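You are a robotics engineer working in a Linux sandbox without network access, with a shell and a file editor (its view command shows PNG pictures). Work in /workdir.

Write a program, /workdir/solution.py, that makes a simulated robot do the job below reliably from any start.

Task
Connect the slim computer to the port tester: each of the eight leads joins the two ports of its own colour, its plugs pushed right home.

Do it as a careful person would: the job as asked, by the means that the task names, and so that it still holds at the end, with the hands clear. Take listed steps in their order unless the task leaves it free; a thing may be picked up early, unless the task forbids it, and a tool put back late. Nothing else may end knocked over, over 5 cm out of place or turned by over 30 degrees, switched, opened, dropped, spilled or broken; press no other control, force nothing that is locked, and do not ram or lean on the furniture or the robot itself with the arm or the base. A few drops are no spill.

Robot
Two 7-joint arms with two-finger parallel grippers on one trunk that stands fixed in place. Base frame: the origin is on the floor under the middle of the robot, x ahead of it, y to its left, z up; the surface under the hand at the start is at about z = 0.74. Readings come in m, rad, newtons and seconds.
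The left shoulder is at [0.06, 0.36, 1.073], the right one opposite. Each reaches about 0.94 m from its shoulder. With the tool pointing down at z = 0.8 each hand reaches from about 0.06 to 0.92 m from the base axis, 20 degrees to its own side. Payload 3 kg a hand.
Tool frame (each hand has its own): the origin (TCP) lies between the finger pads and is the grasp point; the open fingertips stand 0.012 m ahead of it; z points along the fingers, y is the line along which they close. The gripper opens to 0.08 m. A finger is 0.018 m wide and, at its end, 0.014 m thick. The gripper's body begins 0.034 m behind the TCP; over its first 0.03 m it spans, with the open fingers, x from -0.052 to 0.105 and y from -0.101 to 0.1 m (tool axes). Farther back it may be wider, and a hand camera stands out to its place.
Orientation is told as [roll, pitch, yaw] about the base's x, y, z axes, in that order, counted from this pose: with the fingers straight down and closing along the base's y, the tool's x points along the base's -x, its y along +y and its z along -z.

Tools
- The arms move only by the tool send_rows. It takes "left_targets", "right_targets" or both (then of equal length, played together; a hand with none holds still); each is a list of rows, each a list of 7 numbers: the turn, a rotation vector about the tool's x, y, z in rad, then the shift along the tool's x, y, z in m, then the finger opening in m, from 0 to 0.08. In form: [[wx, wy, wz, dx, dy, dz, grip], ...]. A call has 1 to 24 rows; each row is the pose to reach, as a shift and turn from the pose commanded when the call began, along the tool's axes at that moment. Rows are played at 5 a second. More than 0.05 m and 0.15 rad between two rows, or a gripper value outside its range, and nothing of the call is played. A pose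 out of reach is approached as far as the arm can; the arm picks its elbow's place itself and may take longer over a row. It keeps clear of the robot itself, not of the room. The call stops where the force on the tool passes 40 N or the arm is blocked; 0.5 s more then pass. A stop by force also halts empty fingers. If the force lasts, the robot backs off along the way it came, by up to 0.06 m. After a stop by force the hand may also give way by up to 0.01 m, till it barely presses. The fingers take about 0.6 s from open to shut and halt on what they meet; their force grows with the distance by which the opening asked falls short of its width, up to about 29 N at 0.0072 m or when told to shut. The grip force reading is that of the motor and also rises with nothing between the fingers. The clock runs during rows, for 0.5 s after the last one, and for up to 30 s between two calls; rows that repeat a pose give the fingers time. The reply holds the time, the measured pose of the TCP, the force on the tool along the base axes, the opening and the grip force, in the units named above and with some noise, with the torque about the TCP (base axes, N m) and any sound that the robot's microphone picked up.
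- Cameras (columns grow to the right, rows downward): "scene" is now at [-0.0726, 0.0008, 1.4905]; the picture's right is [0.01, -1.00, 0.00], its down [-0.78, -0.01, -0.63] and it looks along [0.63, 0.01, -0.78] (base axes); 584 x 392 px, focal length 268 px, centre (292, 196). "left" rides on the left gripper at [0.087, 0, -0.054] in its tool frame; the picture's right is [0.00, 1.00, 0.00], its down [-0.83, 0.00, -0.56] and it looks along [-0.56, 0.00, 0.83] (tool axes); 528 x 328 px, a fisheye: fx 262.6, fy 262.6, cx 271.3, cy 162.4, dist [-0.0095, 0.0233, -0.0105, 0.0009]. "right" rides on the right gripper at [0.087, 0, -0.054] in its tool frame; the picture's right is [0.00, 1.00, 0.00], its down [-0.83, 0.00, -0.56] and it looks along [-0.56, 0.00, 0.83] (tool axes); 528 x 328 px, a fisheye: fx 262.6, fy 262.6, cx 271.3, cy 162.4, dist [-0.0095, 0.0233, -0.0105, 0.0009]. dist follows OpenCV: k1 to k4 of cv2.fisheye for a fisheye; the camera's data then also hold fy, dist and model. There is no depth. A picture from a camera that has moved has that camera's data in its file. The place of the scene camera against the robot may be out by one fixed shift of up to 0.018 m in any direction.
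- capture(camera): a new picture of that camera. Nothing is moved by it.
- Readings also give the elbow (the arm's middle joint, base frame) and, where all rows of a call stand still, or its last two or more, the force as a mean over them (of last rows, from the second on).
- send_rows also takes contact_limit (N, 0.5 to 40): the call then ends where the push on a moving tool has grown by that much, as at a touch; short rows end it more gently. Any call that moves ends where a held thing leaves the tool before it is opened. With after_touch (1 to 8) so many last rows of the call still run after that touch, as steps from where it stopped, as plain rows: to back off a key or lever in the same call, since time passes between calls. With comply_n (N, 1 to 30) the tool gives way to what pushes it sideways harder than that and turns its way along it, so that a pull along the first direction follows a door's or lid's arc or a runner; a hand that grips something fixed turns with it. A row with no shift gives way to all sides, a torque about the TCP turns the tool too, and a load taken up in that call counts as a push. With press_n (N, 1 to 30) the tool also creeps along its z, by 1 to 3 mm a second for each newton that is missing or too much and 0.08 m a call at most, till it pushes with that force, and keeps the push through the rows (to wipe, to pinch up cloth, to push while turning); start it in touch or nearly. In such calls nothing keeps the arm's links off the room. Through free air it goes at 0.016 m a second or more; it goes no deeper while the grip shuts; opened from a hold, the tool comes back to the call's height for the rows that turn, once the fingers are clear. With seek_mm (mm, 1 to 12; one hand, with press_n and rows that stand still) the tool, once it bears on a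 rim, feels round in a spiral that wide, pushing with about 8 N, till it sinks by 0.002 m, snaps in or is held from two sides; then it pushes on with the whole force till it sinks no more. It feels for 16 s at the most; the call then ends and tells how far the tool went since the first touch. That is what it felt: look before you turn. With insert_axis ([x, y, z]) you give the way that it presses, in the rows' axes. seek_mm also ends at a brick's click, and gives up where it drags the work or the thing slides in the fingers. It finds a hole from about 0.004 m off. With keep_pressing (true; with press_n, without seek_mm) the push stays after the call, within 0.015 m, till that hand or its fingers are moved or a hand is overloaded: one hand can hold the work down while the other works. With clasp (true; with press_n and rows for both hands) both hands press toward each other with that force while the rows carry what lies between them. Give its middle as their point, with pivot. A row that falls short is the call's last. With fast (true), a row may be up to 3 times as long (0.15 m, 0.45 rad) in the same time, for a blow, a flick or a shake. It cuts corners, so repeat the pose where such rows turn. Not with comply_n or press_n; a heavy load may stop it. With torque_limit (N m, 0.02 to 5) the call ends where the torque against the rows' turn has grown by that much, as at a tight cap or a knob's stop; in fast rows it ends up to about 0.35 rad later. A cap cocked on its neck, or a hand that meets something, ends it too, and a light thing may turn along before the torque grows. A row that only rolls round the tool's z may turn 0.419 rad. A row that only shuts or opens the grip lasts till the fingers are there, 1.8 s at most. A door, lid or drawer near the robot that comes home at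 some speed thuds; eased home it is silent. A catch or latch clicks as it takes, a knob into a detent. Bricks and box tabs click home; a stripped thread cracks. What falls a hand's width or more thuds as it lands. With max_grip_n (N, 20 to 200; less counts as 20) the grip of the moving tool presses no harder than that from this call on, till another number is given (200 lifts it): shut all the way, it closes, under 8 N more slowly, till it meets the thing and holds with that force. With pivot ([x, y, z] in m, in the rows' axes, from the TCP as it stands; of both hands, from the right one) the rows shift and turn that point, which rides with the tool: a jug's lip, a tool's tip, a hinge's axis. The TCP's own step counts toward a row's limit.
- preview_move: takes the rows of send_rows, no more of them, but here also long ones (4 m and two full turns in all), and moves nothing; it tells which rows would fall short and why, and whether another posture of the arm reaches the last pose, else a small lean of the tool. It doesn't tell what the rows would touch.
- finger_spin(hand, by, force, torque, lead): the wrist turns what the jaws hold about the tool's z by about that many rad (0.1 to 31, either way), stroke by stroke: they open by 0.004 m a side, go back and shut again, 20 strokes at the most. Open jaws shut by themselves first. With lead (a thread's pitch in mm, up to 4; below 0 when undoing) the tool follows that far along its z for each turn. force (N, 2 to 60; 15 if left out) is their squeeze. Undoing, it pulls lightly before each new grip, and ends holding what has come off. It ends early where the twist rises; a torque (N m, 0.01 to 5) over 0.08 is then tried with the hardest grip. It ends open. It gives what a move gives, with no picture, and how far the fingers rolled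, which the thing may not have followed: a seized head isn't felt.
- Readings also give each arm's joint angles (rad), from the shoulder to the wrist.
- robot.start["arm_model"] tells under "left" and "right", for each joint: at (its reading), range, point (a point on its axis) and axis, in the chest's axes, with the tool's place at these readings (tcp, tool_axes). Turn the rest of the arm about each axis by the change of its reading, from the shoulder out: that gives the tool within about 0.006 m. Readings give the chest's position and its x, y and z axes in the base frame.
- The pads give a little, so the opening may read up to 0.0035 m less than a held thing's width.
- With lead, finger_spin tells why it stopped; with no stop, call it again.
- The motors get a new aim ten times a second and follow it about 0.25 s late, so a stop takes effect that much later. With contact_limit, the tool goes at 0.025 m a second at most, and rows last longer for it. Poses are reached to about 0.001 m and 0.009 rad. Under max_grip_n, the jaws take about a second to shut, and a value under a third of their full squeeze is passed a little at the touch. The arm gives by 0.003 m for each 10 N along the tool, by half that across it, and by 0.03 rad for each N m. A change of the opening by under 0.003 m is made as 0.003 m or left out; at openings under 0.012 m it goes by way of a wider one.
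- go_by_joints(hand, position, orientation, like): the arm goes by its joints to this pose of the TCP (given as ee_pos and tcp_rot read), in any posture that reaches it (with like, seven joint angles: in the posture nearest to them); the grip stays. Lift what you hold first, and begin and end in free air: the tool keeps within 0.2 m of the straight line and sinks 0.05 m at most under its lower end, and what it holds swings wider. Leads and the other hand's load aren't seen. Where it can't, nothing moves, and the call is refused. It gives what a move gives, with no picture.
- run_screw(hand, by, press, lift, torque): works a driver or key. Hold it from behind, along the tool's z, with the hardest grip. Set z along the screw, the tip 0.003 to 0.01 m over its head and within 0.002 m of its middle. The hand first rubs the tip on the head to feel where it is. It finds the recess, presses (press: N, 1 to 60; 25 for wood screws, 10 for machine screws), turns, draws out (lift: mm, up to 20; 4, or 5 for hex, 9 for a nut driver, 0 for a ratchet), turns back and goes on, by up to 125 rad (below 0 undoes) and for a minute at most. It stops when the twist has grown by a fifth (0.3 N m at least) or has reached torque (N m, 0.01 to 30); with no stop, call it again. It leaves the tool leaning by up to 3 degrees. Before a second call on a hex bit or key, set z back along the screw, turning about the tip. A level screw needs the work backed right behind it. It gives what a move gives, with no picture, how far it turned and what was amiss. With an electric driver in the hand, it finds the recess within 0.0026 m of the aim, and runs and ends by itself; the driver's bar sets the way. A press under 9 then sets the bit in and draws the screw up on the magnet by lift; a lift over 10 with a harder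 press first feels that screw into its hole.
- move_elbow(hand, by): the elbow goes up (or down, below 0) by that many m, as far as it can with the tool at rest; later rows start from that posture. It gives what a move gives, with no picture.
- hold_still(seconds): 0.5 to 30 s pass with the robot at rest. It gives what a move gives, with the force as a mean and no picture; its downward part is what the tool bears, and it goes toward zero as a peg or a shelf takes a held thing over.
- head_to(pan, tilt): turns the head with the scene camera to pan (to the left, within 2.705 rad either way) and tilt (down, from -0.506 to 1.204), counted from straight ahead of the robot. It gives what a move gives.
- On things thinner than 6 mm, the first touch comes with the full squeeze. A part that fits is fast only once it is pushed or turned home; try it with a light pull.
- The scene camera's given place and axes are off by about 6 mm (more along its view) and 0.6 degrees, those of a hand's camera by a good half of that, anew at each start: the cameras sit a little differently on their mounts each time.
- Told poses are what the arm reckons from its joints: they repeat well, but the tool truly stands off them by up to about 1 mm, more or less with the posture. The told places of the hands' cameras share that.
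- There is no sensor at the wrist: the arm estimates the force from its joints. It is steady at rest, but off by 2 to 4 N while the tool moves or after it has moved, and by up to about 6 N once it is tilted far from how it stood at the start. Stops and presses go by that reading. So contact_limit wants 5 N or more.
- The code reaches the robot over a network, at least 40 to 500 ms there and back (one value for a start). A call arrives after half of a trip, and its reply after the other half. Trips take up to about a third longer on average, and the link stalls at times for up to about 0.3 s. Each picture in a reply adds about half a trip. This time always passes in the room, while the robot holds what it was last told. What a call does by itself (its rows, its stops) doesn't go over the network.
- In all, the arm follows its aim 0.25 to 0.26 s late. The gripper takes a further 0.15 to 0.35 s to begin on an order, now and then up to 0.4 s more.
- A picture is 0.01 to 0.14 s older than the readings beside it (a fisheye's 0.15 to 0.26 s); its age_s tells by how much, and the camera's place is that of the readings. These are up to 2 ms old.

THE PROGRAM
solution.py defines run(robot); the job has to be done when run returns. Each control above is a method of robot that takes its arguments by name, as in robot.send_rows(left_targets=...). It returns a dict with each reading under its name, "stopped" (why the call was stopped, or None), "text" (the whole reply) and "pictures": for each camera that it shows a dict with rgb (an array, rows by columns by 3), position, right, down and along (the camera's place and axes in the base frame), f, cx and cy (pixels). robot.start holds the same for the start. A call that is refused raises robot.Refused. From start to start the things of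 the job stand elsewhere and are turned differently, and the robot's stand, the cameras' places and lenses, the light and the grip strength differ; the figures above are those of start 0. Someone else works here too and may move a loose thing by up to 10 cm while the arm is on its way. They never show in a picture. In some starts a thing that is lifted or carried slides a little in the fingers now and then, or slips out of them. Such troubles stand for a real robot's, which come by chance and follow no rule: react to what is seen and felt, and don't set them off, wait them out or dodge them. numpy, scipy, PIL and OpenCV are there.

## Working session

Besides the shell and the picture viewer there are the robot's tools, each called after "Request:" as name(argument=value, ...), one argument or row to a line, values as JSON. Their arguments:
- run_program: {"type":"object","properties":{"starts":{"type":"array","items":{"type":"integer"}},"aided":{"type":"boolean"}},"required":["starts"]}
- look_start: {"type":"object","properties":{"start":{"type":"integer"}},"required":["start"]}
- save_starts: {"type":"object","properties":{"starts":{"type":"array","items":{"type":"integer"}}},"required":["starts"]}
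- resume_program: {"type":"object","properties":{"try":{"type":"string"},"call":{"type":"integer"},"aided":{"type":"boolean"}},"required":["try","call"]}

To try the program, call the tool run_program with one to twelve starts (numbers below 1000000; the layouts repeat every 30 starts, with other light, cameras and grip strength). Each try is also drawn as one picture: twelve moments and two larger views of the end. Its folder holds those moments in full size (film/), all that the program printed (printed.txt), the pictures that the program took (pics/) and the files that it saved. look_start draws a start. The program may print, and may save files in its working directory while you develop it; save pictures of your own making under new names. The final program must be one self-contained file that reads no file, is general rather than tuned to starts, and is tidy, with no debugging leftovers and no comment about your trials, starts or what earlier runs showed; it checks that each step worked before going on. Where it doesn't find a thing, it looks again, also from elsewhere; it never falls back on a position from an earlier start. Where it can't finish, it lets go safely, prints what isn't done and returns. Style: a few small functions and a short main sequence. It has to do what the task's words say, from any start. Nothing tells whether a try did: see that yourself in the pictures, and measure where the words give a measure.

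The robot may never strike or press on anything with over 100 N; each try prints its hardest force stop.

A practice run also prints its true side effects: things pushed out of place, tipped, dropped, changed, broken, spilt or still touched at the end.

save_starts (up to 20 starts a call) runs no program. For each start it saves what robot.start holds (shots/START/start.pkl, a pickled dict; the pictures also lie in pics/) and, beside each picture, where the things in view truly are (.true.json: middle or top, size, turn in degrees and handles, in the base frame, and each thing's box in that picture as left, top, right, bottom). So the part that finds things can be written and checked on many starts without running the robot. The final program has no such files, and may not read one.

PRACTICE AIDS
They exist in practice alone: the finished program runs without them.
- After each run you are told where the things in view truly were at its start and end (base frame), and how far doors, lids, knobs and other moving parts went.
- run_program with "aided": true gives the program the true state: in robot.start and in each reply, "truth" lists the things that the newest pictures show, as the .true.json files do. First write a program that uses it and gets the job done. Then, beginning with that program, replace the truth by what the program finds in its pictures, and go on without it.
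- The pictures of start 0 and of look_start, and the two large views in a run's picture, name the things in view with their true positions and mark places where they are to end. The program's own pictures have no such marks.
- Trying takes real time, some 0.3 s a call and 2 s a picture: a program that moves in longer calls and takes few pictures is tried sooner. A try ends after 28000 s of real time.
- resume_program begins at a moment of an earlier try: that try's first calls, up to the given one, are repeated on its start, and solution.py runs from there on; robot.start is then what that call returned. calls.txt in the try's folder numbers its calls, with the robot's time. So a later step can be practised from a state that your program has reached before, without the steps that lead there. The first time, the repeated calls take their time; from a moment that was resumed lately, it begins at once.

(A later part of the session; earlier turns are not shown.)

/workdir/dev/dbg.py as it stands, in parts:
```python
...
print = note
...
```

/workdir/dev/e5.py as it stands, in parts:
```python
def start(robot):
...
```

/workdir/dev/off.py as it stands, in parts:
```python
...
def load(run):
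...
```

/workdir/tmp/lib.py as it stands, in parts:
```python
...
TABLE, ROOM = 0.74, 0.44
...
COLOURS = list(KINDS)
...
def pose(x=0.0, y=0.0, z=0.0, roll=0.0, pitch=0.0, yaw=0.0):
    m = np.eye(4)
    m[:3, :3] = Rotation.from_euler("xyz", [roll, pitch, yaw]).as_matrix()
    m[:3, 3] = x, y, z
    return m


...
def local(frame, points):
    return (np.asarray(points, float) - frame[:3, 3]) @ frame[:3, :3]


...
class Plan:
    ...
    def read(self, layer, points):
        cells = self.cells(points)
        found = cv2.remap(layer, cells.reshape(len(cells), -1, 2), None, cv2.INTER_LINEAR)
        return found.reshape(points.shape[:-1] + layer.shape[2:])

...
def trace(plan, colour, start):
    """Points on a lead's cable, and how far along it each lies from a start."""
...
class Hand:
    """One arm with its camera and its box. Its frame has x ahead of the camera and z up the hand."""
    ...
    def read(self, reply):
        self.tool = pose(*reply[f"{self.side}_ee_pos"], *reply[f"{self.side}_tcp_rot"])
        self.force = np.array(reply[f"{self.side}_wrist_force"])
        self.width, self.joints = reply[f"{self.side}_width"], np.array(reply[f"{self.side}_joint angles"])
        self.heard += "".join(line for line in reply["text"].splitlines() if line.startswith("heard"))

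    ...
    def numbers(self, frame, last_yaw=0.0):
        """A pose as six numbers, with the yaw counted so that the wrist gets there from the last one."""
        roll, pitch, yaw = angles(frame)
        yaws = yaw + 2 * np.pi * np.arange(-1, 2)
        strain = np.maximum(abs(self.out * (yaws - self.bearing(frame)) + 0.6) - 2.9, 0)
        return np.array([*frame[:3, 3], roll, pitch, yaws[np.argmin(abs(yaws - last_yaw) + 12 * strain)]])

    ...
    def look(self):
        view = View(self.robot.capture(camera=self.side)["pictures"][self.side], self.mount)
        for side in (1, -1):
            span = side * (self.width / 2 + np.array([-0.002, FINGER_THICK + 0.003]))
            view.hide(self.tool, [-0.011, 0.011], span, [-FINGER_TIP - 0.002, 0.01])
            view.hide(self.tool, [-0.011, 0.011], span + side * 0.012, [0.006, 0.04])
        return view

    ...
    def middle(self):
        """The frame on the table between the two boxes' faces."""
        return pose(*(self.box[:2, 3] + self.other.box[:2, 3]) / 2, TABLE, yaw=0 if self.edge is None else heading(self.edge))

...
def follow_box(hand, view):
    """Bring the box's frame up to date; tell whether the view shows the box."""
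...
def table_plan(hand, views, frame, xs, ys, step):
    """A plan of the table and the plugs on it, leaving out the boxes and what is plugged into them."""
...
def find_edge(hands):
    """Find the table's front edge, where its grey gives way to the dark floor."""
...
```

```bash
cd /workdir; cat > dev/t_survey.py <<'EOF'
import pickle,re,sys,os,time
exec(open('/workdir/tmp/lib.py').read())
np.set_printoptions(precision=3,suppress=True,linewidth=170)
def note(*a): pass
def dump_plan(*a): pass
class R: start={"arm_model":{s:{"point":[[0.06,y,1.07]]} for s,y in (("left",.36),("right",-.36))},"text":""}
for s in ("left","right"): R.start.update({f"{s}_ee_pos":[0,0,0],f"{s}_tcp_rot":[0,0,0],f"{s}_wrist_force":[0,0,0],f"{s}_width":.08,f"{s}_joint angles":[0]*7})
def view(h,p):
    class Q:
        def capture(s,camera): return {"pictures":{camera:p}}
    h.robot=Q(); h.tool=pose(*p['tcp'],*p['rot']); h.width=p['w']; return h.look()
def states(run):
    P=pickle.load(open(f'/workdir/runs/{run}/pics.pkl','rb'))
    hands=L,Rr=Hand(R,"left"),Hand(R,"right"); L.other,Rr.other=Rr,L
    for l in open(f'/workdir/runs/{run}/log.txt'):
        m=re.match(r'\[(\d+) t=\d+ p(\d+)\] CHECKPOINT \d+ (.*)',l)
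        if not m: continue
        k=int(m[2])
        if str(k+3) not in P: continue
        for h,(mo,b,o,home) in zip(hands,eval(m[3])): h.mount,h.box,h.order,h.home=np.array(mo),pose(*b),o,set(home)
        yield m[1],k,hands,[view(hands[i%2],P[str(k+i)]) for i in range(4)]
if __name__=='__main__':
  for run in sys.argv[1:]:
    for call,k,hands,views in states(run):
        if hands[0].edge is None:
            look_down=lambda *a: views[:2]
            find_edge(hands); print(run,'edge',hands[0].numbers(hands[0].edge), hands[0].box[:2,3],hands[1].box[:2,3])
        for h,v in zip(hands,views[2:]): follow_box(h,v)
        t=time.time(); plan,plugs=table_plan(hands[0],views,hands[0].middle(),(-0.36,0.12),(-ROOM-.05,ROOM+.05),.001); out=[]
        for c in COLOURS:
            n=sum(c not in h.home for h in hands)
            if not n: continue
            sc=sorted([(round(p.score+min(trace(plan,c,p.frame)[1].max(),.3)-.3,2),*np.round(local(hands[0].middle(),p.frame[:3,3])[:2],2).tolist()) for p in plugs if p.colour==c],reverse=True)
            sc=[(float(s[0]),)+s[1:] for s in sc]
            if len(sc)<n or sc[n-1][0]<1.25 or (len(sc)>n and sc[n][0]>0.95): out.append(f'{c[:3]}{n}{sc[max(n-2,0):n+1]}')
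        print(' ',call,k+4,round(time.time()-t,1),*out)
EOF
(python3 dev/t_survey.py 033_start95 029_start93 024_start96 > tmp/o1.txt &  python3 dev/t_survey.py 033_start94 029_start91 024_start90 > tmp/o2.txt; wait); cat tmp/o1.txt tmp/o2.txt | awk 'NF>3'
```

```text
033_start95 edge [0.288 0.073 0.74  0.    0.    0.   ] [0.623 0.219] [ 0.62  -0.074]
  63 28 1.7 bla2[(1.2, -0.3, -0.41), (1.2, -0.31, 0.23), (0.78, -0.24, 0.44)] red2[(1.18, -0.16, -0.2), (1.15, -0.25, 0.42), (0.5, -0.22, -0.1)] blu2[(1.18, -0.06, 0.4), (1.18, -0.11, -0.23)] whi2[(1.2, -0.3, 0.37), (1.15, -0.25, -0.27)] yel2[(1.2, -0.07, 0.22), (1.19, -0.1, -0.41)] gre2[(1.2, -0.06, 0.3), (1.19, -0.04, -0.32)] pin2[(1.2, -0.21, 0.27), (1.2, -0.22, -0.36), (0.92, -0.21, -0.11)] ora2[(1.2, -0.04, -0.21), (1.18, -0.15, 0.4), (0.76, -0.07, -0.0)]
  86 34 1.5 bla2[(1.5, -0.31, 0.23), (1.2, -0.3, -0.41), (0.8, -0.2, 0.45)] red2[(1.16, -0.16, -0.2), (1.16, -0.25, 0.42), (0.47, -0.21, -0.13)] blu2[(1.2, -0.11, -0.23), (1.18, -0.06, 0.4)] whi2[(1.2, -0.3, 0.37), (1.15, -0.25, -0.27)] yel2[(1.19, -0.07, 0.22), (1.19, -0.09, -0.41)] gre2[(1.19, -0.03, -0.31), (1.13, -0.16, 0.25), (0.71, -0.06, 0.01)] pin2[(1.2, -0.21, 0.27), (1.2, -0.22, -0.36), (0.91, -0.21, -0.11)] ora2[(1.2, -0.05, -0.21), (1.18, -0.16, 0.4), (0.78, -0.07, -0.02)]
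  108 40 1.5 bla2[(1.5, -0.31, 0.23), (1.2, -0.3, -0.41), (0.79, -0.24, 0.44)] red2[(1.16, -0.25, 0.42), (1.15, -0.16, -0.2), (0.7, -0.22, -0.09)] blu2[(1.19, -0.06, 0.4), (0.78, -0.11, -0.22)] whi2[(1.2, -0.29, 0.37), (1.19, -0.25, -0.27)] yel2[(1.2, -0.07, 0.22), (1.19, -0.1, -0.41)] gre2[(1.2, -0.14, -0.33), (1.15, -0.16, 0.25)] pin2[(1.2, -0.21, 0.27), (1.2, -0.22, -0.36), (0.93, -0.21, -0.11)] ora2[(1.19, -0.05, -0.22), (1.17, -0.16, 0.4), (0.81, -0.06, -0.05)]
  129 46 1.6 bla2[(1.49, -0.31, 0.23), (1.2, -0.3, -0.41), (0.8, -0.24, 0.45)] red2[(1.17, -0.25, 0.42), (1.15, -0.16, -0.2), (0.52, -0.22, -0.09)] blu2[(1.19, -0.06, 0.4), (1.06, -0.12, -0.16)] whi2[(1.19, -0.29, 0.37), (1.15, -0.25, -0.26)] yel2[(1.19, -0.1, -0.4), (1.0, -0.07, 0.22)] gre2[(1.2, -0.16, -0.31), (1.17, -0.18, 0.26)] pin2[(1.2, -0.21, 0.27), (1.2, -0.22, -0.36), (0.89, -0.21, -0.11)] ora2[(1.19, -0.05, -0.21), (1.15, -0.16, 0.4), (0.91, -0.07, -0.05)]
  151 54 1.6 bla2[(1.49, -0.31, 0.23), (1.2, -0.3, -0.41), (0.79, -0.2, 0.45)] red2[(1.18, -0.25, 0.42), (1.15, -0.16, -0.2), (0.46, -0.21, -0.13)] blu2[(1.17, -0.06, 0.4), (0.92, -0.12, -0.16)] whi2[(1.19, -0.3, 0.37), (1.14, -0.25, -0.27)] yel2[(1.19, -0.1, -0.4), (0.99, -0.07, 0.22)] gre2[(1.2, -0.16, -0.31), (1.17, -0.19, 0.26)] pin2[(1.2, -0.21, 0.27), (1.2, -0.22, -0.36), (0.93, -0.21, -0.11)] ora2[(1.2, -0.07, -0.22), (1.19, -0.18, 0.4), (0.82, -0.06, -0.06)]
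  179 64 1.7 bla2[(1.2, -0.3, -0.41), (1.2, -0.31, 0.23), (0.8, -0.24, 0.45)] red2[(1.17, -0.16, -0.2), (1.15, -0.25, 0.42), (0.44, -0.22, -0.1)] blu2[(1.19, -0.12, 0.4), (0.94, -0.12, -0.16), (0.77, -0.05, 0.07)] whi2[(1.2, -0.3, 0.37), (1.15, -0.25, -0.27)] yel2[(1.18, -0.1, -0.41), (1.02, -0.07, 0.22)] gre2[(1.2, -0.16, -0.31), (1.17, -0.19, 0.26), (0.47, -0.09, 0.05)] pin2[(1.2, -0.21, 0.27), (1.2, -0.22, -0.36), (0.94, -0.21, -0.11)] ora2[(1.2, -0.07, -0.22), (1.18, -0.18, 0.4)]
  217 80 1.4 bla2[(1.2, -0.3, -0.41), (1.19, -0.31, 0.23), (0.79, 0.05, 0.45)] red2[(1.18, -0.25, 0.42), (1.15, -0.16, -0.2), (0.45, -0.21, -0.14)] blu2[(1.17, -0.12, 0.4), (0.92, -0.12, -0.16)] whi2[(1.19, -0.3, 0.37), (1.15, -0.25, -0.27)] yel2[(1.18, -0.1, -0.4), (1.08, -0.13, 0.21)] gre2[(1.2, -0.16, -0.31), (1.15, -0.19, 0.26)] pin2[(1.2, -0.21, 0.27), (1.2, -0.22, -0.36), (0.94, -0.21, -0.12)] ora2[(1.2, -0.07, -0.21), (1.15, -0.18, 0.4)]
  245 90 1.4 bla2[(1.5, -0.31, 0.23), (1.2, -0.3, -0.41), (0.77, -0.24, 0.45)] red2[(1.17, -0.16, -0.2), (1.16, -0.25, 0.42), (0.43, -0.22, -0.1)] blu2[(1.17, -0.06, 0.4), (0.92, -0.12, -0.16)] whi2[(1.2, -0.3, 0.37), (1.15, -0.25, -0.27)] yel2[(1.19, -0.1, -0.4), (1.02, -0.13, 0.21)] gre2[(1.19, -0.16, -0.31), (1.17, -0.19, 0.26)] pin2[(1.2, -0.21, 0.27), (1.2, -0.22, -0.36), (0.89, -0.22, -0.06)] ora2[(1.2, -0.07, -0.21), (1.17, -0.18, 0.4)]
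  263 96 1.6 bla2[(1.2, -0.3, -0.41), (1.2, -0.31, 0.23), (0.77, -0.24, 0.44)] red2[(1.17, -0.16, -0.2), (1.16, -0.25, 0.42), (0.43, -0.22, -0.09)] blu2[(1.1, -0.19, 0.29), (0.94, -0.12, -0.16)] whi2[(1.19, -0.29, 0.37), (1.17, -0.25, -0.26)] yel2[(1.18, -0.1, -0.4), (1.18, -0.13, 0.21)] gre2[(1.2, -0.16, -0.31), (1.17, -0.19, 0.26)] pin2[(1.2, -0.22, -0.36), (0.94, -0.21, -0.11), (0.93, -0.21, 0.25)] ora2[(1.2, -0.07, -0.21), (1.18, -0.17, 0.4), (0.8, -0.07, -0.06)]
  291 108 1.6 bla2[(1.5, -0.31, 0.23), (1.2, -0.3, -0.41), (0.78, -0.24, 0.45)] red2[(1.18, -0.25, 0.42), (1.15, -0.16, -0.2), (0.45, -0.21, -0.13)] blu2[(1.05, -0.19, 0.29), (0.86, -0.14, -0.16)] whi2[(1.2, -0.29, 0.37), (1.12, -0.25, -0.26)] yel2[(1.19, -0.09, -0.39), (1.18, -0.13, 0.21)] gre2[(1.2, -0.16, -0.31), (1.16, -0.19, 0.26), (0.76, -0.08, 0.03)] pin2[(1.2, -0.22, -0.36), (1.01, -0.21, 0.25), (0.93, -0.21, -0.12)] ora2[(1.2, -0.13, -0.22), (1.19, -0.17, 0.4), (1.03, -0.11, -0.14)]
  356 118 1.5 bla2[(1.2, -0.3, -0.41), (1.2, -0.31, 0.23), (0.77, -0.24, 0.45)] red2[(1.16, -0.25, 0.42), (1.02, -0.16, -0.2), (0.6, -0.21, -0.04)] blu2[(1.16, -0.15, -0.18), (1.09, -0.19, 0.3)] whi2[(1.2, -0.3, 0.37), (1.16, -0.25, -0.27)] yel2[(1.2, -0.09, -0.39), (1.15, -0.13, 0.21)] gre2[(1.2, -0.14, -0.31), (1.16, -0.18, 0.26)] pin2[(1.2, -0.22, -0.36), (1.07, -0.22, 0.27), (0.93, -0.21, -0.11)]
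  421 128 1.6 bla2[(1.2, -0.3, -0.41), (1.2, -0.31, 0.23), (0.79, -0.24, 0.44)] red2[(1.16, -0.25, 0.42), (1.04, -0.16, -0.2), (0.43, -0.2, -0.14)] blu2[(1.14, -0.16, -0.17), (1.03, -0.19, 0.3)] whi2[(1.2, -0.3, 0.37), (1.18, -0.25, -0.27)] gre2[(1.2, -0.14, -0.31), (1.16, -0.18, 0.26)] pin2[(1.2, -0.22, -0.36), (0.96, -0.21, -0.11), (0.88, -0.21, 0.25)]
  486 138 1.5 bla2[(1.5, -0.31, 0.23), (1.2, -0.3, -0.41), (0.78, 0.05, 0.45)] red2[(1.17, -0.16, -0.2), (1.16, -0.25, 0.42), (0.53, -0.21, -0.12)] blu2[(1.14, -0.16, -0.17), (1.05, -0.19, 0.3), (0.74, -0.1, -0.05)] whi2[(1.2, -0.3, 0.37), (1.14, -0.25, -0.26)] pin2[(1.2, -0.22, -0.36), (1.03, -0.22, 0.27), (0.96, -0.21, -0.11)]
  551 148 1.5 bla2[(1.2, -0.3, -0.41), (1.2, -0.31, 0.23), (0.81, -0.21, 0.45)] red2[(1.17, -0.25, 0.42), (1.14, -0.16, -0.2), (0.45, -0.21, -0.13)] blu2[(1.06, -0.19, 0.3), (0.94, -0.15, -0.17)] pin2[(1.2, -0.22, -0.36), (1.03, -0.22, 0.27), (0.98, -0.21, -0.12)]
  617 158 1.6 red2[(1.17, -0.16, -0.2), (1.16, -0.25, 0.42), (0.71, -0.21, -0.13)] blu2[(1.06, -0.19, 0.3), (0.94, -0.15, -0.17), (0.73, -0.15, -0.15)] pin2[(1.2, -0.22, -0.36), (1.02, -0.22, 0.27), (0.95, -0.21, -0.1)]
  704 174 1.7 red2[(1.16, -0.25, 0.42), (1.13, -0.16, -0.2), (0.65, -0.23, 0.0)] blu2[(1.17, -0.22, 0.31), (1.01, -0.15, -0.17)] pin1[(0.99, -0.24, 0.18), (0.85, -0.21, 0.22)]
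  814 185 1.7 red2[(1.17, -0.17, -0.21), (1.14, -0.25, 0.42), (0.59, -0.19, 0.03)] blu2[(1.18, -0.22, 0.26), (0.86, -0.16, -0.17), (0.63, -0.08, -0.03)] pin1[(1.13, -0.17, 0.28), (0.95, -0.04, -0.15)]
  837 191 1.6 red2[(1.18, -0.25, 0.42), (1.16, -0.17, -0.2)] blu2[(1.17, -0.22, 0.26), (0.96, -0.15, -0.17)] pin1[(1.1, -0.14, 0.32), (0.8, -0.04, -0.15)]
  875 198 1.5 red2[(1.19, -0.17, -0.2), (1.17, -0.25, 0.42), (0.38, -0.18, 0.05)] blu2[(1.18, -0.22, 0.26), (0.96, -0.16, -0.17), (0.67, -0.1, -0.06)]
  967 212 1.5 red2[(1.19, -0.25, 0.42), (0.87, -0.17, -0.2), (0.57, -0.17, 0.03)]
029_start93 edge [ 0.438 -0.027  0.74   0.     0.     0.   ] [0.772 0.121] [ 0.736 -0.175]
  62 26 1.4 bla2[(1.2, -0.26, 0.31), (1.2, -0.27, -0.32), (0.77, -0.22, 0.44)] red2[(1.17, -0.18, -0.3), (1.11, -0.17, 0.33)] blu2[(1.19, -0.11, -0.34), (1.18, -0.1, 0.3)] whi2[(1.2, -0.29, 0.35), (1.16, -0.24, -0.28)] yel2[(1.18, -0.1, -0.42), (1.17, -0.02, 0.21)] gre2[(1.17, -0.02, -0.34), (1.15, -0.01, 0.29)] pin2[(1.2, -0.21, 0.26), (1.2, -0.23, -0.37), (0.87, -0.23, -0.36)] ora2[(1.18, -0.16, -0.2), (1.16, -0.14, 0.43)]
  83 32 1.3 bla2[(1.2, -0.26, 0.31), (1.2, -0.27, -0.32), (0.69, -0.19, 0.45)] red2[(1.19, -0.18, -0.3), (1.06, -0.17, 0.33)] blu2[(1.19, -0.11, -0.34), (1.16, -0.09, 0.29)] whi2[(1.2, -0.29, 0.35), (1.1, -0.24, -0.28)] yel2[(1.19, -0.1, -0.42), (1.17, -0.02, 0.21)] gre2[(1.2, -0.06, -0.35), (1.16, -0.01, 0.28)] pin2[(1.2, -0.21, 0.26), (1.2, -0.23, -0.38), (0.65, -0.22, -0.02)] ora2[(1.18, -0.16, -0.2), (1.16, -0.14, 0.43)]
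  105 40 1.3 bla2[(1.2, -0.27, -0.32), (1.19, -0.26, 0.31), (0.7, -0.19, 0.45)] red2[(1.19, -0.18, -0.3), (1.09, -0.17, 0.33)] blu2[(1.19, -0.11, -0.33), (1.17, -0.09, 0.29)] whi2[(1.2, -0.29, 0.35), (1.14, -0.24, -0.28)] yel2[(1.19, -0.1, -0.42), (1.18, -0.12, 0.2)] gre2[(1.2, -0.06, -0.35), (1.17, -0.01, 0.28)] pin2[(1.2, -0.21, 0.26), (1.2, -0.23, -0.37), (0.68, -0.22, -0.03)] ora2[(1.18, -0.14, 0.43), (1.17, -0.16, -0.2)]
  126 48 1.4 bla2[(1.2, -0.26, 0.31), (1.2, -0.27, -0.32), (0.76, -0.22, 0.45)] red2[(1.18, -0.18, -0.3), (1.1, -0.17, 0.33)] blu2[(1.19, -0.11, -0.33), (1.17, -0.12, 0.29)] whi2[(1.2, -0.29, 0.35), (1.14, -0.24, -0.28)] yel2[(1.19, -0.1, -0.42), (1.16, -0.12, 0.2)] gre2[(1.2, -0.07, -0.34), (1.18, -0.03, 0.28)] pin2[(1.2, -0.21, 0.26), (1.2, -0.23, -0.37), (0.86, -0.22, 0.24)] ora2[(1.19, -0.16, -0.2), (1.17, -0.14, 0.43)]
  147 56 1.8 bla2[(1.2, -0.26, 0.31), (1.2, -0.27, -0.32), (0.7, -0.19, 0.45)] red2[(1.16, -0.18, -0.3), (1.12, -0.17, 0.33)] blu2[(1.19, -0.11, -0.33), (1.16, -0.12, 0.29)] whi2[(1.2, -0.29, 0.35), (1.14, -0.24, -0.28)] yel2[(1.2, -0.1, -0.42), (1.14, -0.12, 0.2)] gre2[(1.19, -0.07, -0.34), (1.18, -0.05, 0.28)] pin2[(1.2, -0.21, 0.26), (1.2, -0.23, -0.38), (0.74, -0.22, 0.24)] ora2[(1.18, -0.14, 0.43), (1.18, -0.16, -0.2)]
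  168 64 1.4 bla2[(1.2, -0.26, 0.31), (1.2, -0.27, -0.32), (0.73, -0.19, 0.45)] red2[(1.18, -0.18, -0.3), (1.1, -0.17, 0.33)] blu2[(1.19, -0.11, -0.33), (1.17, -0.12, 0.29)] whi2[(1.2, -0.29, 0.35), (1.14, -0.24, -0.28)] yel2[(1.19, -0.1, -0.42), (1.15, -0.12, 0.2)] gre2[(1.2, -0.08, 0.27), (1.2, -0.08, -0.34)] pin2[(1.2, -0.21, 0.26), (1.2, -0.23, -0.37), (0.92, -0.23, -0.36)] ora2[(1.18, -0.14, 0.43), (1.17, -0.16, -0.2)]
  191 70 1.5 bla2[(1.2, -0.26, 0.31), (1.2, -0.27, -0.32), (0.76, -0.22, 0.44)] red2[(1.17, -0.18, -0.3), (1.13, -0.17, 0.33)] blu2[(1.19, -0.11, -0.33), (1.18, -0.12, 0.29)] whi2[(1.2, -0.29, 0.35), (1.13, -0.24, -0.28)] yel2[(1.2, -0.1, -0.42), (1.16, -0.12, 0.2)] gre2[(1.2, -0.08, -0.34), (1.2, -0.17, 0.24)] pin2[(1.2, -0.21, 0.26), (1.2, -0.23, -0.37), (0.72, -0.22, 0.24)] ora2[(1.18, -0.14, 0.43), (1.18, -0.16, -0.2)]
  216 78 1.5 bla2[(1.2, -0.26, 0.31), (1.2, -0.27, -0.32), (0.76, -0.19, 0.45)] red2[(1.16, -0.18, -0.3), (1.14, -0.17, 0.33)] blu2[(1.19, -0.11, -0.33), (1.17, -0.12, 0.29)] whi2[(1.2, -0.29, 0.35), (1.14, -0.24, -0.28)] yel2[(1.2, -0.1, -0.42), (1.16, -0.12, 0.2)] gre2[(1.2, -0.08, -0.34), (1.16, -0.17, 0.24)] pin2[(1.2, -0.21, 0.26), (1.2, -0.23, -0.37), (0.83, -0.21, 0.24)] ora2[(1.18, -0.14, 0.43), (1.17, -0.16, -0.2)]
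  282 88 1.6 bla2[(1.2, -0.26, 0.31), (1.2, -0.27, -0.32), (0.7, -0.18, 0.45)] red2[(1.17, -0.18, -0.3), (1.09, -0.17, 0.33)] blu2[(1.19, -0.11, -0.33), (1.17, -0.12, 0.29)] whi2[(1.2, -0.29, 0.35), (1.14, -0.24, -0.28)] yel2[(1.19, -0.1, -0.42), (1.17, -0.12, 0.2)] gre2[(1.2, -0.08, -0.34), (1.19, -0.17, 0.23)] pin2[(1.2, -0.21, 0.26), (1.2, -0.23, -0.37), (0.69, -0.23, 0.03)]
  346 98 1.6 bla2[(1.2, -0.26, 0.31), (1.2, -0.27, -0.32), (0.76, -0.19, 0.45)] red2[(1.15, -0.18, -0.3), (1.1, -0.17, 0.33)] blu2[(1.18, -0.11, -0.33), (1.17, -0.12, 0.29)] whi2[(1.2, -0.29, 0.35), (1.15, -0.24, -0.28)] yel2[(1.19, -0.1, -0.42), (1.16, -0.12, 0.2)] gre2[(1.2, -0.08, -0.34), (1.19, -0.17, 0.23)]
  409 108 1.6 bla2[(1.2, -0.26, 0.31), (1.2, -0.27, -0.32), (0.71, -0.19, 0.45)] red2[(1.15, -0.18, -0.3), (1.1, -0.17, 0.33)] blu2[(1.19, -0.11, -0.33), (1.16, -0.12, 0.29)] whi2[(1.2, -0.29, 0.35), (1.13, -0.24, -0.28)] gre2[(1.2, -0.08, -0.34), (1.18, -0.17, 0.23)]
  477 118 1.4 bla2[(1.2, -0.26, 0.31), (1.2, -0.27, -0.32), (0.71, -0.19, 0.45)] blu2[(1.19, -0.11, -0.33), (1.16, -0.12, 0.29)] whi2[(1.2, -0.29, 0.35), (1.16, -0.24, -0.28)] gre2[(1.2, -0.08, -0.34), (1.18, -0.17, 0.23)]
  565 131 1.5 bla2[(1.2, -0.26, 0.31), (1.2, -0.27, -0.32), (0.72, -0.19, 0.45)] whi2[(1.2, -0.29, 0.35), (1.14, -0.24, -0.28)] gre2[(1.2, -0.08, -0.34), (1.18, -0.17, 0.22)]
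  711 150 1.6 bla2[(1.2, -0.27, -0.32), (1.19, -0.26, 0.31), (0.72, -0.19, 0.45)] whi2[(1.2, -0.29, 0.35), (1.14, -0.24, -0.28)] gre1[(1.0, -0.11, 0.25)]
  747 157 1.6 bla2[(1.2, -0.26, 0.31), (1.2, -0.27, -0.32), (0.71, -0.19, 0.45)] whi2[(1.19, -0.29, 0.35), (1.14, -0.24, -0.28)]
  815 167 1.6 bla2[(1.2, -0.27, 0.3), (1.2, -0.28, -0.32), (0.71, -0.19, 0.45)]
024_start96 edge [ 0.389 -0.034  0.74   0.     0.     0.   ] [0.701 0.114] [ 0.71  -0.181]
  107 30 1.4 bla2[(1.2, -0.24, -0.38), (1.17, -0.27, 0.25), (0.9, -0.25, -0.2)] red2[(1.2, -0.19, -0.28), (1.17, -0.17, 0.35)] blu2[(1.19, -0.09, 0.26), (1.13, -0.01, -0.37)] whi2[(1.15, -0.23, -0.25), (1.11, -0.26, 0.38)] gre2[(1.19, -0.03, -0.28), (1.18, -0.06, 0.35)] pin2[(1.2, -0.2, 0.24), (1.2, -0.21, -0.39), (0.32, -0.2, 0.16)] ora2[(1.2, -0.1, 0.39), (1.19, -0.11, -0.24)]
  175 40 1.4 bla2[(1.2, -0.24, -0.38), (1.16, -0.27, 0.25), (0.95, -0.25, -0.2)] red2[(1.19, -0.19, -0.28), (1.17, -0.17, 0.35)] blu2[(1.19, -0.01, -0.36), (1.19, -0.09, 0.26)] whi2[(1.15, -0.23, -0.25), (1.14, -0.26, 0.38)] gre2[(1.19, -0.03, -0.28), (1.18, -0.06, 0.34)] ora2[(1.2, -0.1, 0.39), (1.19, -0.11, -0.24), (0.98, -0.1, 0.03)]
  194 47 1.4 bla2[(1.2, -0.24, -0.38), (1.17, -0.27, 0.25), (0.91, -0.25, -0.19)] red2[(1.2, -0.19, -0.28), (1.19, -0.17, 0.35)] blu2[(1.18, -0.09, 0.26), (1.16, -0.01, -0.37)] whi2[(1.15, -0.23, -0.25), (1.15, -0.26, 0.38)] gre2[(1.19, -0.03, -0.28), (1.18, -0.06, 0.35)] ora2[(1.2, -0.1, 0.39), (1.19, -0.11, -0.24), (0.98, -0.1, 0.03)]
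  261 57 1.5 bla2[(1.2, -0.24, -0.38), (1.19, -0.27, 0.25), (0.91, -0.25, -0.19)] red2[(1.2, -0.19, -0.28), (1.18, -0.17, 0.35)] blu2[(1.19, -0.09, 0.26), (1.16, -0.01, -0.37)] whi2[(1.16, -0.23, -0.25), (1.1, -0.26, 0.38)] gre2[(1.19, -0.06, 0.35), (1.17, -0.03, -0.28)]
  346 69 1.6 bla2[(1.2, -0.24, -0.38), (1.2, -0.27, 0.24), (0.8, -0.23, 0.45)] red2[(1.19, -0.17, 0.35), (1.19, -0.19, -0.28)] blu2[(1.18, -0.09, 0.26), (1.15, -0.01, -0.37)] gre2[(1.19, -0.06, 0.35), (1.17, -0.03, -0.28)]
  425 83 1.5 bla2[(1.2, -0.25, -0.38), (1.2, -0.27, 0.24), (0.77, -0.21, -0.02)] red2[(1.19, -0.19, -0.23), (1.17, -0.13, 0.35), (0.82, -0.22, -0.13)] blu2[(1.19, -0.01, -0.36), (1.19, -0.09, 0.26)] gre2[(1.19, -0.03, -0.28), (1.18, -0.06, 0.35)]
  444 90 1.5 bla2[(1.2, -0.25, -0.38), (1.2, -0.27, 0.24), (0.82, -0.2, -0.02)] red2[(1.19, -0.19, -0.23), (1.17, -0.13, 0.35), (0.82, -0.22, -0.13)] blu2[(1.18, -0.09, 0.26), (1.17, -0.01, -0.37)] gre2[(1.19, -0.03, -0.28), (1.16, -0.06, 0.35)]
  466 98 1.4 bla2[(1.2, -0.24, -0.38), (1.2, -0.27, 0.24), (0.77, -0.23, 0.45)] red2[(1.2, -0.19, -0.23), (1.19, -0.13, 0.35), (0.81, -0.22, -0.13)] blu2[(1.18, -0.15, 0.24), (1.17, -0.01, -0.37)] gre2[(1.2, -0.06, 0.35), (1.19, -0.03, -0.28)]
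  557 112 1.5 bla2[(1.2, -0.24, -0.38), (1.18, -0.27, 0.24), (0.77, -0.19, 0.45)] red2[(1.19, -0.19, -0.23), (1.18, -0.13, 0.35), (0.82, -0.22, -0.13)] blu2[(1.17, -0.19, 0.22), (1.11, -0.11, -0.36)] gre2[(1.19, -0.03, -0.28), (1.19, -0.06, 0.34)]
  621 122 1.5 bla2[(1.2, -0.24, -0.38), (1.2, -0.27, 0.24), (0.79, -0.21, -0.02)] blu2[(1.19, -0.19, 0.22), (1.07, -0.11, -0.36)] gre2[(1.18, -0.03, -0.28), (1.18, -0.06, 0.34)]
  685 132 1.5 blu2[(1.17, -0.19, 0.22), (1.1, -0.11, -0.36)] gre2[(1.19, -0.03, -0.28), (1.17, -0.06, 0.34)]
  750 143 1.7 blu1[(1.07, -0.03, -0.05), (0.91, -0.11, -0.13)] gre2[(1.19, -0.03, -0.27), (1.19, -0.06, 0.34)]
  775 149 1.7 blu1[(1.12, -0.18, -0.22), (0.61, -0.02, 0.18)] gre2[(1.19, -0.03, -0.27), (1.16, -0.06, 0.34)]
  798 155 1.7 blu1[(1.09, -0.21, -0.2), (0.84, -0.11, 0.17)] gre2[(1.2, -0.06, 0.34), (1.19, -0.03, -0.27)]
  833 162 1.7 gre2[(1.19, -0.03, -0.27), (1.19, -0.06, 0.34)]
  855 170 1.7 gre2[(1.2, -0.06, 0.34), (1.18, -0.04, -0.27)]
  876 178 1.8 gre2[(1.19, -0.04, -0.27), (1.19, -0.06, 0.34)]
  897 186 1.6 gre2[(1.19, -0.04, -0.27), (1.19, -0.07, 0.34)]
  918 194 1.9 gre2[(1.2, -0.04, -0.27), (1.17, -0.07, 0.34)]
033_start94 edge [0.289 0.076 0.74  0.    0.    0.   ] [0.621 0.222] [ 0.624 -0.069]
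  93 38 1.4 bla2[(1.2, -0.24, 0.3), (1.2, -0.3, -0.33), (0.76, -0.24, 0.19)] red2[(1.2, -0.22, 0.4), (1.19, -0.19, -0.23)] blu2[(1.2, -0.09, -0.33), (1.2, -0.1, 0.3)] whi2[(1.2, -0.26, 0.41), (1.18, -0.26, -0.23)] yel2[(1.17, -0.16, -0.36), (1.16, -0.16, 0.27)] gre2[(1.19, -0.06, 0.42), (1.19, -0.08, -0.21)] pin2[(1.2, -0.09, 0.21), (1.2, -0.11, -0.42), (0.77, -0.11, -0.39)] ora2[(1.2, -0.03, 0.24), (1.2, -0.04, -0.38)]
  115 44 1.4 bla2[(1.2, -0.24, 0.3), (1.2, -0.3, -0.33), (0.79, 0.01, 0.45)] red2[(1.2, -0.22, 0.4), (1.19, -0.19, -0.23)] blu2[(1.19, -0.29, 0.26), (1.18, -0.09, -0.28), (0.6, -0.3, 0.09)] whi2[(1.19, -0.26, 0.41), (1.14, -0.25, -0.23)] yel2[(1.16, -0.16, 0.27), (1.16, -0.16, -0.36)] gre2[(1.2, -0.06, 0.42), (1.2, -0.09, -0.21)] pin2[(1.2, -0.09, 0.22), (1.2, -0.11, -0.42), (0.79, -0.11, -0.39)] ora2[(1.19, -0.03, 0.23), (1.19, -0.04, -0.38)]
  137 52 1.5 bla2[(1.2, -0.24, 0.3), (1.2, -0.3, -0.33), (0.86, -0.27, 0.1)] red2[(1.2, -0.22, 0.4), (1.19, -0.19, -0.23)] blu2[(1.19, -0.29, 0.26), (1.18, -0.13, -0.28), (0.71, -0.3, 0.09)] whi2[(1.19, -0.26, 0.41), (1.15, -0.26, -0.23)] yel2[(1.16, -0.16, 0.27), (1.15, -0.16, -0.36)] gre2[(1.2, -0.09, -0.21), (1.19, -0.06, 0.42)] pin2[(1.2, -0.09, 0.22), (1.2, -0.11, -0.41), (0.89, -0.11, -0.39)] ora2[(1.2, -0.04, -0.38), (1.19, -0.03, 0.24)]
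  160 60 1.7 bla2[(1.2, -0.24, 0.3), (1.2, -0.3, -0.33), (0.84, -0.27, 0.1)] red2[(1.2, -0.22, 0.4), (1.18, -0.19, -0.23)] blu2[(1.19, -0.13, -0.28), (1.19, -0.29, 0.26), (0.77, -0.3, 0.09)] whi2[(1.18, -0.26, 0.41), (1.15, -0.26, -0.23)] yel2[(1.16, -0.16, 0.27), (1.14, -0.16, -0.36)] gre2[(1.2, -0.06, 0.42), (1.19, -0.09, -0.21)] pin2[(1.2, -0.11, 0.21), (1.2, -0.13, -0.41), (0.92, -0.11, -0.05)] ora2[(1.2, -0.03, 0.23), (1.2, -0.04, -0.38)]
  183 68 1.4 bla2[(1.2, -0.24, 0.3), (1.2, -0.3, -0.33), (0.79, -0.2, 0.44)] red2[(1.2, -0.22, 0.4), (1.18, -0.19, -0.23)] blu2[(1.19, -0.13, -0.28), (1.19, -0.29, 0.26), (0.76, -0.3, 0.09)] whi2[(1.2, -0.26, 0.41), (1.14, -0.25, -0.23)] yel2[(1.17, -0.16, 0.27), (1.15, -0.16, -0.36)] gre2[(1.2, -0.06, 0.42), (1.2, -0.09, -0.21)] pin2[(1.2, -0.12, 0.22), (1.18, -0.14, -0.42), (0.76, -0.13, 0.2)] ora2[(1.2, -0.04, -0.38), (1.2, -0.05, 0.23)]
  204 76 1.3 bla2[(1.2, -0.24, 0.3), (1.2, -0.3, -0.33), (0.79, -0.2, 0.44)] red2[(1.19, -0.19, -0.23), (1.19, -0.22, 0.4)] blu2[(1.19, -0.13, -0.28), (1.19, -0.29, 0.26), (0.73, -0.3, 0.09)] whi2[(1.14, -0.25, -0.23), (1.14, -0.26, 0.41)] yel2[(1.16, -0.16, -0.36), (1.15, -0.16, 0.27)] gre2[(1.19, -0.09, 0.41), (1.19, -0.13, -0.21)] pin2[(1.2, -0.12, 0.22), (1.18, -0.15, -0.41), (0.72, -0.13, 0.2)] ora2[(1.2, -0.04, -0.38), (1.2, -0.05, 0.23)]
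  226 84 1.5 bla2[(1.2, -0.24, 0.3), (1.2, -0.3, -0.33), (0.76, -0.24, 0.44)] red2[(1.19, -0.22, 0.4), (1.18, -0.19, -0.23)] blu2[(1.19, -0.13, -0.28), (1.18, -0.29, 0.26), (0.71, -0.3, 0.09)] whi2[(1.2, -0.26, 0.41), (1.14, -0.25, -0.23)] yel2[(1.17, -0.16, 0.27), (1.14, -0.16, -0.36)] gre2[(1.2, -0.09, 0.41), (1.19, -0.13, -0.21)] pin2[(1.2, -0.13, 0.22), (1.19, -0.15, -0.41), (0.78, -0.14, -0.4)] ora2[(1.2, -0.07, 0.23), (1.19, -0.04, -0.38)]
  248 92 1.4 bla2[(1.2, -0.24, 0.3), (1.2, -0.3, -0.33), (0.83, -0.27, 0.1)] red2[(1.2, -0.22, 0.4), (1.18, -0.19, -0.23)] blu2[(1.2, -0.29, 0.26), (1.18, -0.13, -0.28), (0.76, -0.3, 0.09)] whi2[(1.18, -0.26, 0.41), (1.16, -0.25, -0.23)] yel2[(1.16, -0.16, 0.27), (1.15, -0.16, -0.36)] gre2[(1.2, -0.09, 0.41), (1.19, -0.13, -0.21)] pin2[(1.2, -0.13, 0.22), (1.18, -0.15, -0.41), (0.75, -0.13, 0.2)] ora2[(1.2, -0.07, 0.23), (1.19, -0.04, -0.38)]
  316 102 1.2 bla2[(1.2, -0.23, 0.3), (1.2, -0.3, -0.33), (0.8, -0.21, 0.44)] red2[(1.2, -0.22, 0.4), (1.18, -0.19, -0.23)] blu2[(1.18, -0.29, 0.26), (1.17, -0.13, -0.28), (0.76, -0.3, 0.09)] whi2[(1.17, -0.26, 0.41), (1.08, -0.26, -0.23)] yel2[(1.16, -0.16, 0.27), (1.15, -0.16, -0.36)] gre2[(1.2, -0.09, 0.41), (1.08, -0.13, -0.21)] ora2[(1.2, -0.07, 0.23), (1.19, -0.04, -0.38)]
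  338 110 1.4 bla2[(1.2, -0.24, 0.3), (1.2, -0.3, -0.33), (0.9, -0.27, 0.1)] red2[(1.2, -0.22, 0.4), (1.18, -0.19, -0.23)] blu2[(1.19, -0.13, -0.28), (1.18, -0.29, 0.26), (0.75, -0.3, 0.09)] whi2[(1.19, -0.26, 0.41), (1.15, -0.26, -0.23)] yel2[(1.16, -0.16, 0.27), (1.14, -0.16, -0.36)] gre2[(1.19, -0.09, 0.41), (1.06, -0.13, -0.21)] ora2[(1.2, -0.04, -0.38), (1.2, -0.14, 0.2)]
  412 120 1.4 bla2[(1.2, -0.24, 0.3), (1.2, -0.3, -0.33), (0.92, -0.27, 0.1)] red2[(1.19, -0.19, -0.23), (1.19, -0.22, 0.4)] blu2[(1.2, -0.29, 0.26), (1.16, -0.13, -0.28), (0.6, -0.3, 0.09)] whi2[(1.2, -0.26, 0.41), (1.15, -0.25, -0.23)] yel2[(1.17, -0.16, -0.36), (1.16, -0.16, 0.27)] gre2[(1.2, -0.09, 0.41), (1.1, -0.13, -0.22)]
  534 138 1.4 bla2[(1.2, -0.23, 0.3), (1.2, -0.3, -0.33), (0.81, -0.2, 0.44)] red2[(1.19, -0.22, 0.4), (1.17, -0.19, -0.23)] whi2[(1.2, -0.26, 0.41), (1.14, -0.25, -0.23)] yel2[(1.17, -0.16, 0.27), (1.16, -0.16, -0.36)] gre2[(1.2, -0.1, 0.41), (1.07, -0.13, -0.22)]
  600 148 1.4 bla2[(1.2, -0.23, 0.3), (1.2, -0.3, -0.33), (0.82, -0.25, 0.16)] red2[(1.2, -0.22, 0.4), (1.18, -0.19, -0.23)] whi2[(1.2, -0.26, 0.41), (1.15, -0.26, -0.23)] yel2[(1.17, -0.16, 0.27), (1.15, -0.16, -0.36)]
  667 158 1.5 bla2[(1.2, -0.23, 0.3), (1.2, -0.3, -0.33), (0.78, 0.02, 0.45)] red2[(1.2, -0.22, 0.4), (1.17, -0.19, -0.23)] whi2[(1.19, -0.26, 0.41), (1.13, -0.25, -0.23)]
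  738 168 1.5 bla2[(1.2, -0.23, 0.3), (1.2, -0.3, -0.33), (0.79, -0.2, 0.44)] whi2[(1.19, -0.26, 0.41), (1.14, -0.26, -0.23)]
  804 178 1.5 bla2[(1.2, -0.24, 0.29), (1.2, -0.3, -0.33), (0.91, -0.21, 0.06)]
029_start91 edge [0.438 0.065 0.74  0.    0.    0.   ] [0.756 0.21 ] [ 0.772 -0.08 ]
  61 28 1.4 bla2[(1.2, -0.26, -0.32), (1.2, -0.28, 0.31), (0.77, -0.23, 0.45)] red2[(1.13, -0.22, 0.42), (0.94, -0.19, -0.21)] blu2[(1.18, -0.09, -0.35), (1.18, -0.16, 0.27)] whi2[(1.32, -0.16, -0.23), (1.17, -0.27, 0.38)] yel2[(1.17, -0.17, 0.23), (1.15, -0.16, -0.4)] gre2[(1.19, -0.06, -0.26)] pin2[(1.2, -0.21, -0.41), (1.2, -0.24, 0.22), (0.97, -0.22, -0.09)] ora2[(1.2, -0.13, 0.39), (1.18, -0.13, -0.23)]
  83 36 1.3 bla2[(1.2, -0.26, -0.32), (1.2, -0.28, 0.31), (0.76, -0.2, 0.45)] red2[(1.14, -0.22, 0.42), (0.91, -0.19, -0.21)] blu2[(1.18, -0.09, -0.35), (1.17, -0.16, 0.27)] whi2[(1.19, -0.27, 0.38), (1.11, -0.16, -0.23)] yel2[(1.18, -0.17, 0.23), (1.15, -0.16, -0.4)] gre2[(1.2, -0.08, -0.26)] pin2[(1.2, -0.21, -0.41), (1.2, -0.23, 0.22), (0.83, -0.22, -0.39)] ora2[(1.19, -0.13, 0.39), (1.19, -0.13, -0.23)]
  105 44 1.6 bla2[(1.2, -0.26, -0.32), (1.2, -0.28, 0.31), (0.73, -0.24, 0.46)] red2[(1.13, -0.22, 0.42), (0.94, -0.19, -0.21)] blu2[(1.17, -0.09, -0.34), (1.17, -0.16, 0.27)] whi2[(1.18, -0.27, 0.38), (1.14, -0.16, -0.23)] yel2[(1.18, -0.17, 0.23), (1.14, -0.16, -0.4)] gre2[(1.2, -0.12, -0.25)] pin2[(1.2, -0.21, -0.41), (1.2, -0.23, 0.22), (0.96, -0.22, -0.09)] ora2[(1.2, -0.13, 0.39), (1.19, -0.14, -0.23)]
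  171 54 1.7 bla2[(1.2, -0.26, -0.32), (1.2, -0.28, 0.31), (0.78, -0.23, 0.45)] red2[(1.14, -0.22, 0.42), (0.92, -0.19, -0.21)] blu2[(1.18, -0.15, 0.27), (1.16, -0.09, -0.34)] whi2[(1.36, -0.17, -0.23), (1.18, -0.27, 0.38)] yel2[(1.16, -0.17, 0.23), (1.15, -0.16, -0.4)] gre2[(1.19, -0.12, -0.25), (1.12, 0.01, 0.36)] pin2[(1.2, -0.21, -0.41), (1.2, -0.23, 0.22), (0.96, -0.22, -0.09)]
  229 64 1.6 bla2[(1.2, -0.26, -0.32), (1.2, -0.28, 0.31), (0.78, -0.23, 0.46)] red2[(1.15, -0.22, 0.42), (0.91, -0.19, -0.21)] whi2[(1.33, -0.16, -0.23), (1.19, -0.27, 0.38)] yel2[(1.16, -0.17, 0.23), (1.15, -0.16, -0.4)] gre2[(1.19, -0.12, -0.25)] pin2[(1.2, -0.21, -0.41), (1.2, -0.23, 0.22), (0.87, -0.22, -0.39)]
  292 74 1.7 bla2[(1.2, -0.26, -0.32), (1.2, -0.28, 0.31), (0.74, -0.24, 0.46)] red2[(1.14, -0.22, 0.42), (0.91, -0.19, -0.21)] whi2[(1.34, -0.16, -0.23), (1.17, -0.27, 0.38)] gre2[(1.19, -0.12, -0.25)] pin2[(1.2, -0.21, -0.41), (1.2, -0.23, 0.22), (0.96, -0.22, -0.09)]
  357 84 1.8 bla2[(1.2, -0.26, -0.32), (1.19, -0.28, 0.31), (0.76, -0.23, 0.46)] red2[(1.14, -0.22, 0.42), (0.96, -0.19, -0.21)] whi2[(1.17, -0.27, 0.38), (1.03, -0.16, -0.24)] gre2[(1.19, -0.12, -0.25)]
  417 94 1.7 red2[(1.14, -0.22, 0.42), (1.13, -0.19, -0.21)] whi2[(1.2, -0.27, 0.38), (1.07, -0.16, -0.24)] gre2[(1.19, -0.12, -0.25)]
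  439 100 1.5 red2[(1.19, -0.19, -0.21), (1.13, -0.22, 0.42)] whi2[(1.19, -0.27, 0.38), (1.09, -0.26, -0.25)] gre2[(1.19, -0.12, -0.25), (1.18, 0.01, 0.36)]
  461 106 1.6 red2[(1.18, -0.19, -0.21), (1.15, -0.22, 0.42)] whi2[(1.19, -0.27, 0.38), (1.13, -0.26, -0.24)] gre2[(1.2, -0.12, -0.25), (1.18, -0.04, 0.36)]
  482 112 1.5 red2[(1.2, -0.19, -0.21), (1.12, -0.22, 0.42)] whi2[(1.18, -0.27, 0.38), (1.12, -0.26, -0.25)] gre2[(1.19, -0.08, 0.33), (1.19, -0.13, -0.25)]
  520 120 1.5 red2[(1.2, -0.19, -0.2), (1.12, -0.21, 0.43)] whi2[(1.18, -0.26, 0.4), (1.15, -0.25, -0.23)] gre2[(1.2, -0.1, 0.35), (1.15, -0.28, -0.13), (0.59, -0.2, -0.05)]
  557 128 1.3 red2[(1.19, -0.19, -0.2), (1.14, -0.21, 0.43)] whi2[(1.2, -0.26, 0.39), (1.13, -0.25, -0.23)] gre2[(1.2, -0.14, 0.31), (1.12, -0.13, -0.25)]
  578 136 1.4 red2[(1.19, -0.19, -0.2), (1.13, -0.21, 0.43)] whi2[(1.19, -0.26, 0.39), (1.13, -0.25, -0.23)] gre2[(1.19, -0.15, 0.27), (1.12, -0.13, -0.25)]
  641 146 1.3 red2[(1.13, -0.21, 0.43), (1.12, -0.19, -0.2)] gre2[(1.2, -0.15, 0.27), (1.15, -0.13, -0.25)]
  726 158 1.5 gre2[(1.2, -0.15, 0.27), (1.18, -0.13, -0.25)]
  747 166 1.5 gre2[(1.2, -0.21, 0.24), (1.18, -0.13, -0.25)]
  769 172 1.4 gre2[(1.2, -0.21, 0.25), (1.16, -0.16, -0.29)]
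024_start90 edge [0.289 0.03  0.74  0.    0.    0.   ] [0.615 0.183] [ 0.608 -0.123]
  138 35 1.7 bla2[(1.2, -0.28, -0.35), (1.2, -0.3, 0.29), (0.81, -0.19, 0.44)] red2[(1.19, -0.12, -0.31), (1.19, -0.19, 0.32)] blu1[(0.82, -0.16, 0.4), (0.77, -0.11, -0.06)] whi2[(1.18, -0.26, 0.38), (1.16, -0.26, -0.26)] yel2[(1.18, -0.14, -0.38), (1.12, -0.16, 0.24)] gre2[(1.19, -0.04, 0.29), (1.19, -0.04, -0.34)] pin2[(1.2, -0.23, 0.21), (1.18, -0.19, -0.42), (0.96, -0.21, -0.09)] ora2[(1.2, -0.06, 0.41), (1.2, -0.24, -0.13), (0.45, -0.15, -0.06)]
  203 45 1.5 bla2[(1.2, -0.28, -0.35), (1.2, -0.3, 0.29), (0.81, -0.19, 0.44)] red2[(1.19, -0.12, -0.3), (1.18, -0.19, 0.32)] blu1[(0.88, -0.16, 0.4)] whi2[(1.19, -0.26, 0.38), (1.12, -0.26, -0.26)] gre2[(1.2, -0.04, 0.29), (1.16, -0.04, -0.34)] pin2[(1.2, -0.23, 0.21), (1.16, -0.19, -0.42), (0.99, -0.21, -0.09)] ora2[(1.2, -0.06, 0.41), (1.2, -0.24, -0.13)]
  225 51 1.3 bla2[(1.2, -0.28, -0.35), (1.19, -0.3, 0.29), (0.82, -0.19, 0.44)] red2[(1.19, -0.18, 0.32), (1.18, -0.14, -0.27)] blu1[(0.87, -0.15, 0.4), (0.62, -0.11, -0.03)] whi2[(1.5, -0.26, 0.38), (1.15, -0.26, -0.26)] gre2[(1.2, -0.04, 0.29), (1.16, -0.04, -0.34)] pin2[(1.2, -0.23, 0.21), (1.18, -0.19, -0.42), (0.64, -0.21, -0.18)] ora2[(1.2, -0.06, 0.41), (1.19, -0.24, -0.13), (0.52, -0.17, -0.08)]
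  291 61 1.5 bla2[(1.2, -0.28, -0.35), (1.2, -0.3, 0.29), (0.81, -0.19, 0.44)] red2[(1.19, -0.14, -0.27), (1.19, -0.18, 0.32)] blu1[(0.88, -0.16, 0.4), (0.71, -0.04, -0.01)] whi2[(1.18, -0.26, 0.38), (1.14, -0.26, -0.26)] gre2[(1.2, -0.04, 0.29), (1.17, -0.04, -0.34)] ora2[(1.2, -0.24, -0.13), (1.19, -0.06, 0.41), (0.44, -0.17, -0.08)]
  313 69 1.6 bla2[(1.2, -0.28, -0.35), (1.2, -0.3, 0.29), (0.79, 0.07, 0.45)] red2[(1.19, -0.14, -0.27), (1.19, -0.19, 0.32), (0.55, -0.19, -0.09)] blu1[(0.87, -0.15, 0.4), (0.39, -0.06, -0.01)] whi2[(1.19, -0.26, 0.38), (1.15, -0.26, -0.26)] gre2[(1.2, -0.05, 0.29), (1.2, -0.06, -0.34)] ora2[(1.2, -0.06, 0.41), (1.2, -0.24, -0.14), (0.42, -0.17, -0.08)]
  381 79 1.6 bla2[(1.2, -0.28, -0.35), (1.2, -0.3, 0.29), (0.8, -0.19, 0.44)] red2[(1.19, -0.14, -0.27), (1.19, -0.18, 0.32)] blu1[(0.89, -0.16, 0.4), (0.44, -0.04, -0.0)] whi2[(1.19, -0.26, 0.38), (1.14, -0.26, -0.26)] gre2[(1.2, -0.05, 0.29), (1.19, -0.06, -0.34)]
  403 85 1.5 bla2[(1.2, -0.28, -0.35), (1.2, -0.3, 0.29), (0.81, -0.19, 0.44)] red2[(1.19, -0.14, -0.27), (1.19, -0.18, 0.32)] blu1[(0.88, -0.16, 0.4), (0.47, -0.04, -0.01)] whi2[(1.19, -0.26, 0.38), (1.14, -0.26, -0.26)] gre2[(1.2, -0.22, 0.25), (1.19, -0.06, -0.3), (0.93, -0.08, 0.01)]
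  466 95 1.6 bla2[(1.2, -0.28, -0.35), (1.2, -0.3, 0.29), (0.78, 0.06, 0.44)] blu1[(0.88, -0.16, 0.4), (0.74, -0.14, -0.04)] whi2[(1.19, -0.26, 0.38), (1.15, -0.26, -0.26)] gre2[(1.2, -0.22, 0.25), (1.19, -0.06, -0.3)]
  489 103 1.8 bla2[(1.2, -0.28, -0.35), (1.2, -0.3, 0.29), (0.79, -0.19, 0.44)] blu1[(0.87, -0.16, 0.4), (0.73, -0.14, -0.04)] whi2[(1.19, -0.26, 0.38), (1.16, -0.26, -0.26)] gre2[(1.2, -0.08, -0.31), (1.2, -0.24, 0.25), (0.75, -0.14, 0.07)]
  511 109 1.9 bla2[(1.2, -0.28, -0.35), (1.2, -0.3, 0.29), (0.77, 0.07, 0.45)] blu1[(0.89, -0.16, 0.4), (0.74, -0.14, -0.04)] whi2[(1.19, -0.26, 0.38), (1.13, -0.26, -0.26)] gre2[(1.2, -0.24, 0.24), (1.19, -0.15, -0.32)]
  578 119 1.7 bla2[(1.2, -0.28, -0.35), (1.2, -0.3, 0.29), (0.79, -0.19, 0.44)] blu1[(0.87, -0.16, 0.4)] whi2[(1.2, -0.26, 0.38), (1.13, -0.26, -0.26)]
  644 129 1.6 blu1[(0.86, -0.16, 0.4), (0.46, -0.05, -0.0)] whi2[(1.19, -0.26, 0.38), (1.14, -0.26, -0.26)]
  715 140 1.5 blu1[(0.88, -0.16, 0.4), (0.68, -0.11, -0.03)]
  740 148 1.6 blu1[(0.68, -0.13, 0.39), (0.4, -0.11, -0.03)]
  765 156 1.7 blu1[(0.73, -0.14, 0.38), (0.42, -0.11, -0.02)]
  791 164 1.6 blu1[(0.74, -0.12, 0.35), (0.4, -0.11, -0.02)]
  817 172 1.7 blu1[(0.71, -0.15, 0.35), (0.43, -0.04, -0.01)]
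  881 184 1.6 blu1[(0.69, -0.11, 0.36)]
  941 196 1.7 blu1[(0.73, -0.14, 0.34), (0.59, -0.11, -0.03)]
```

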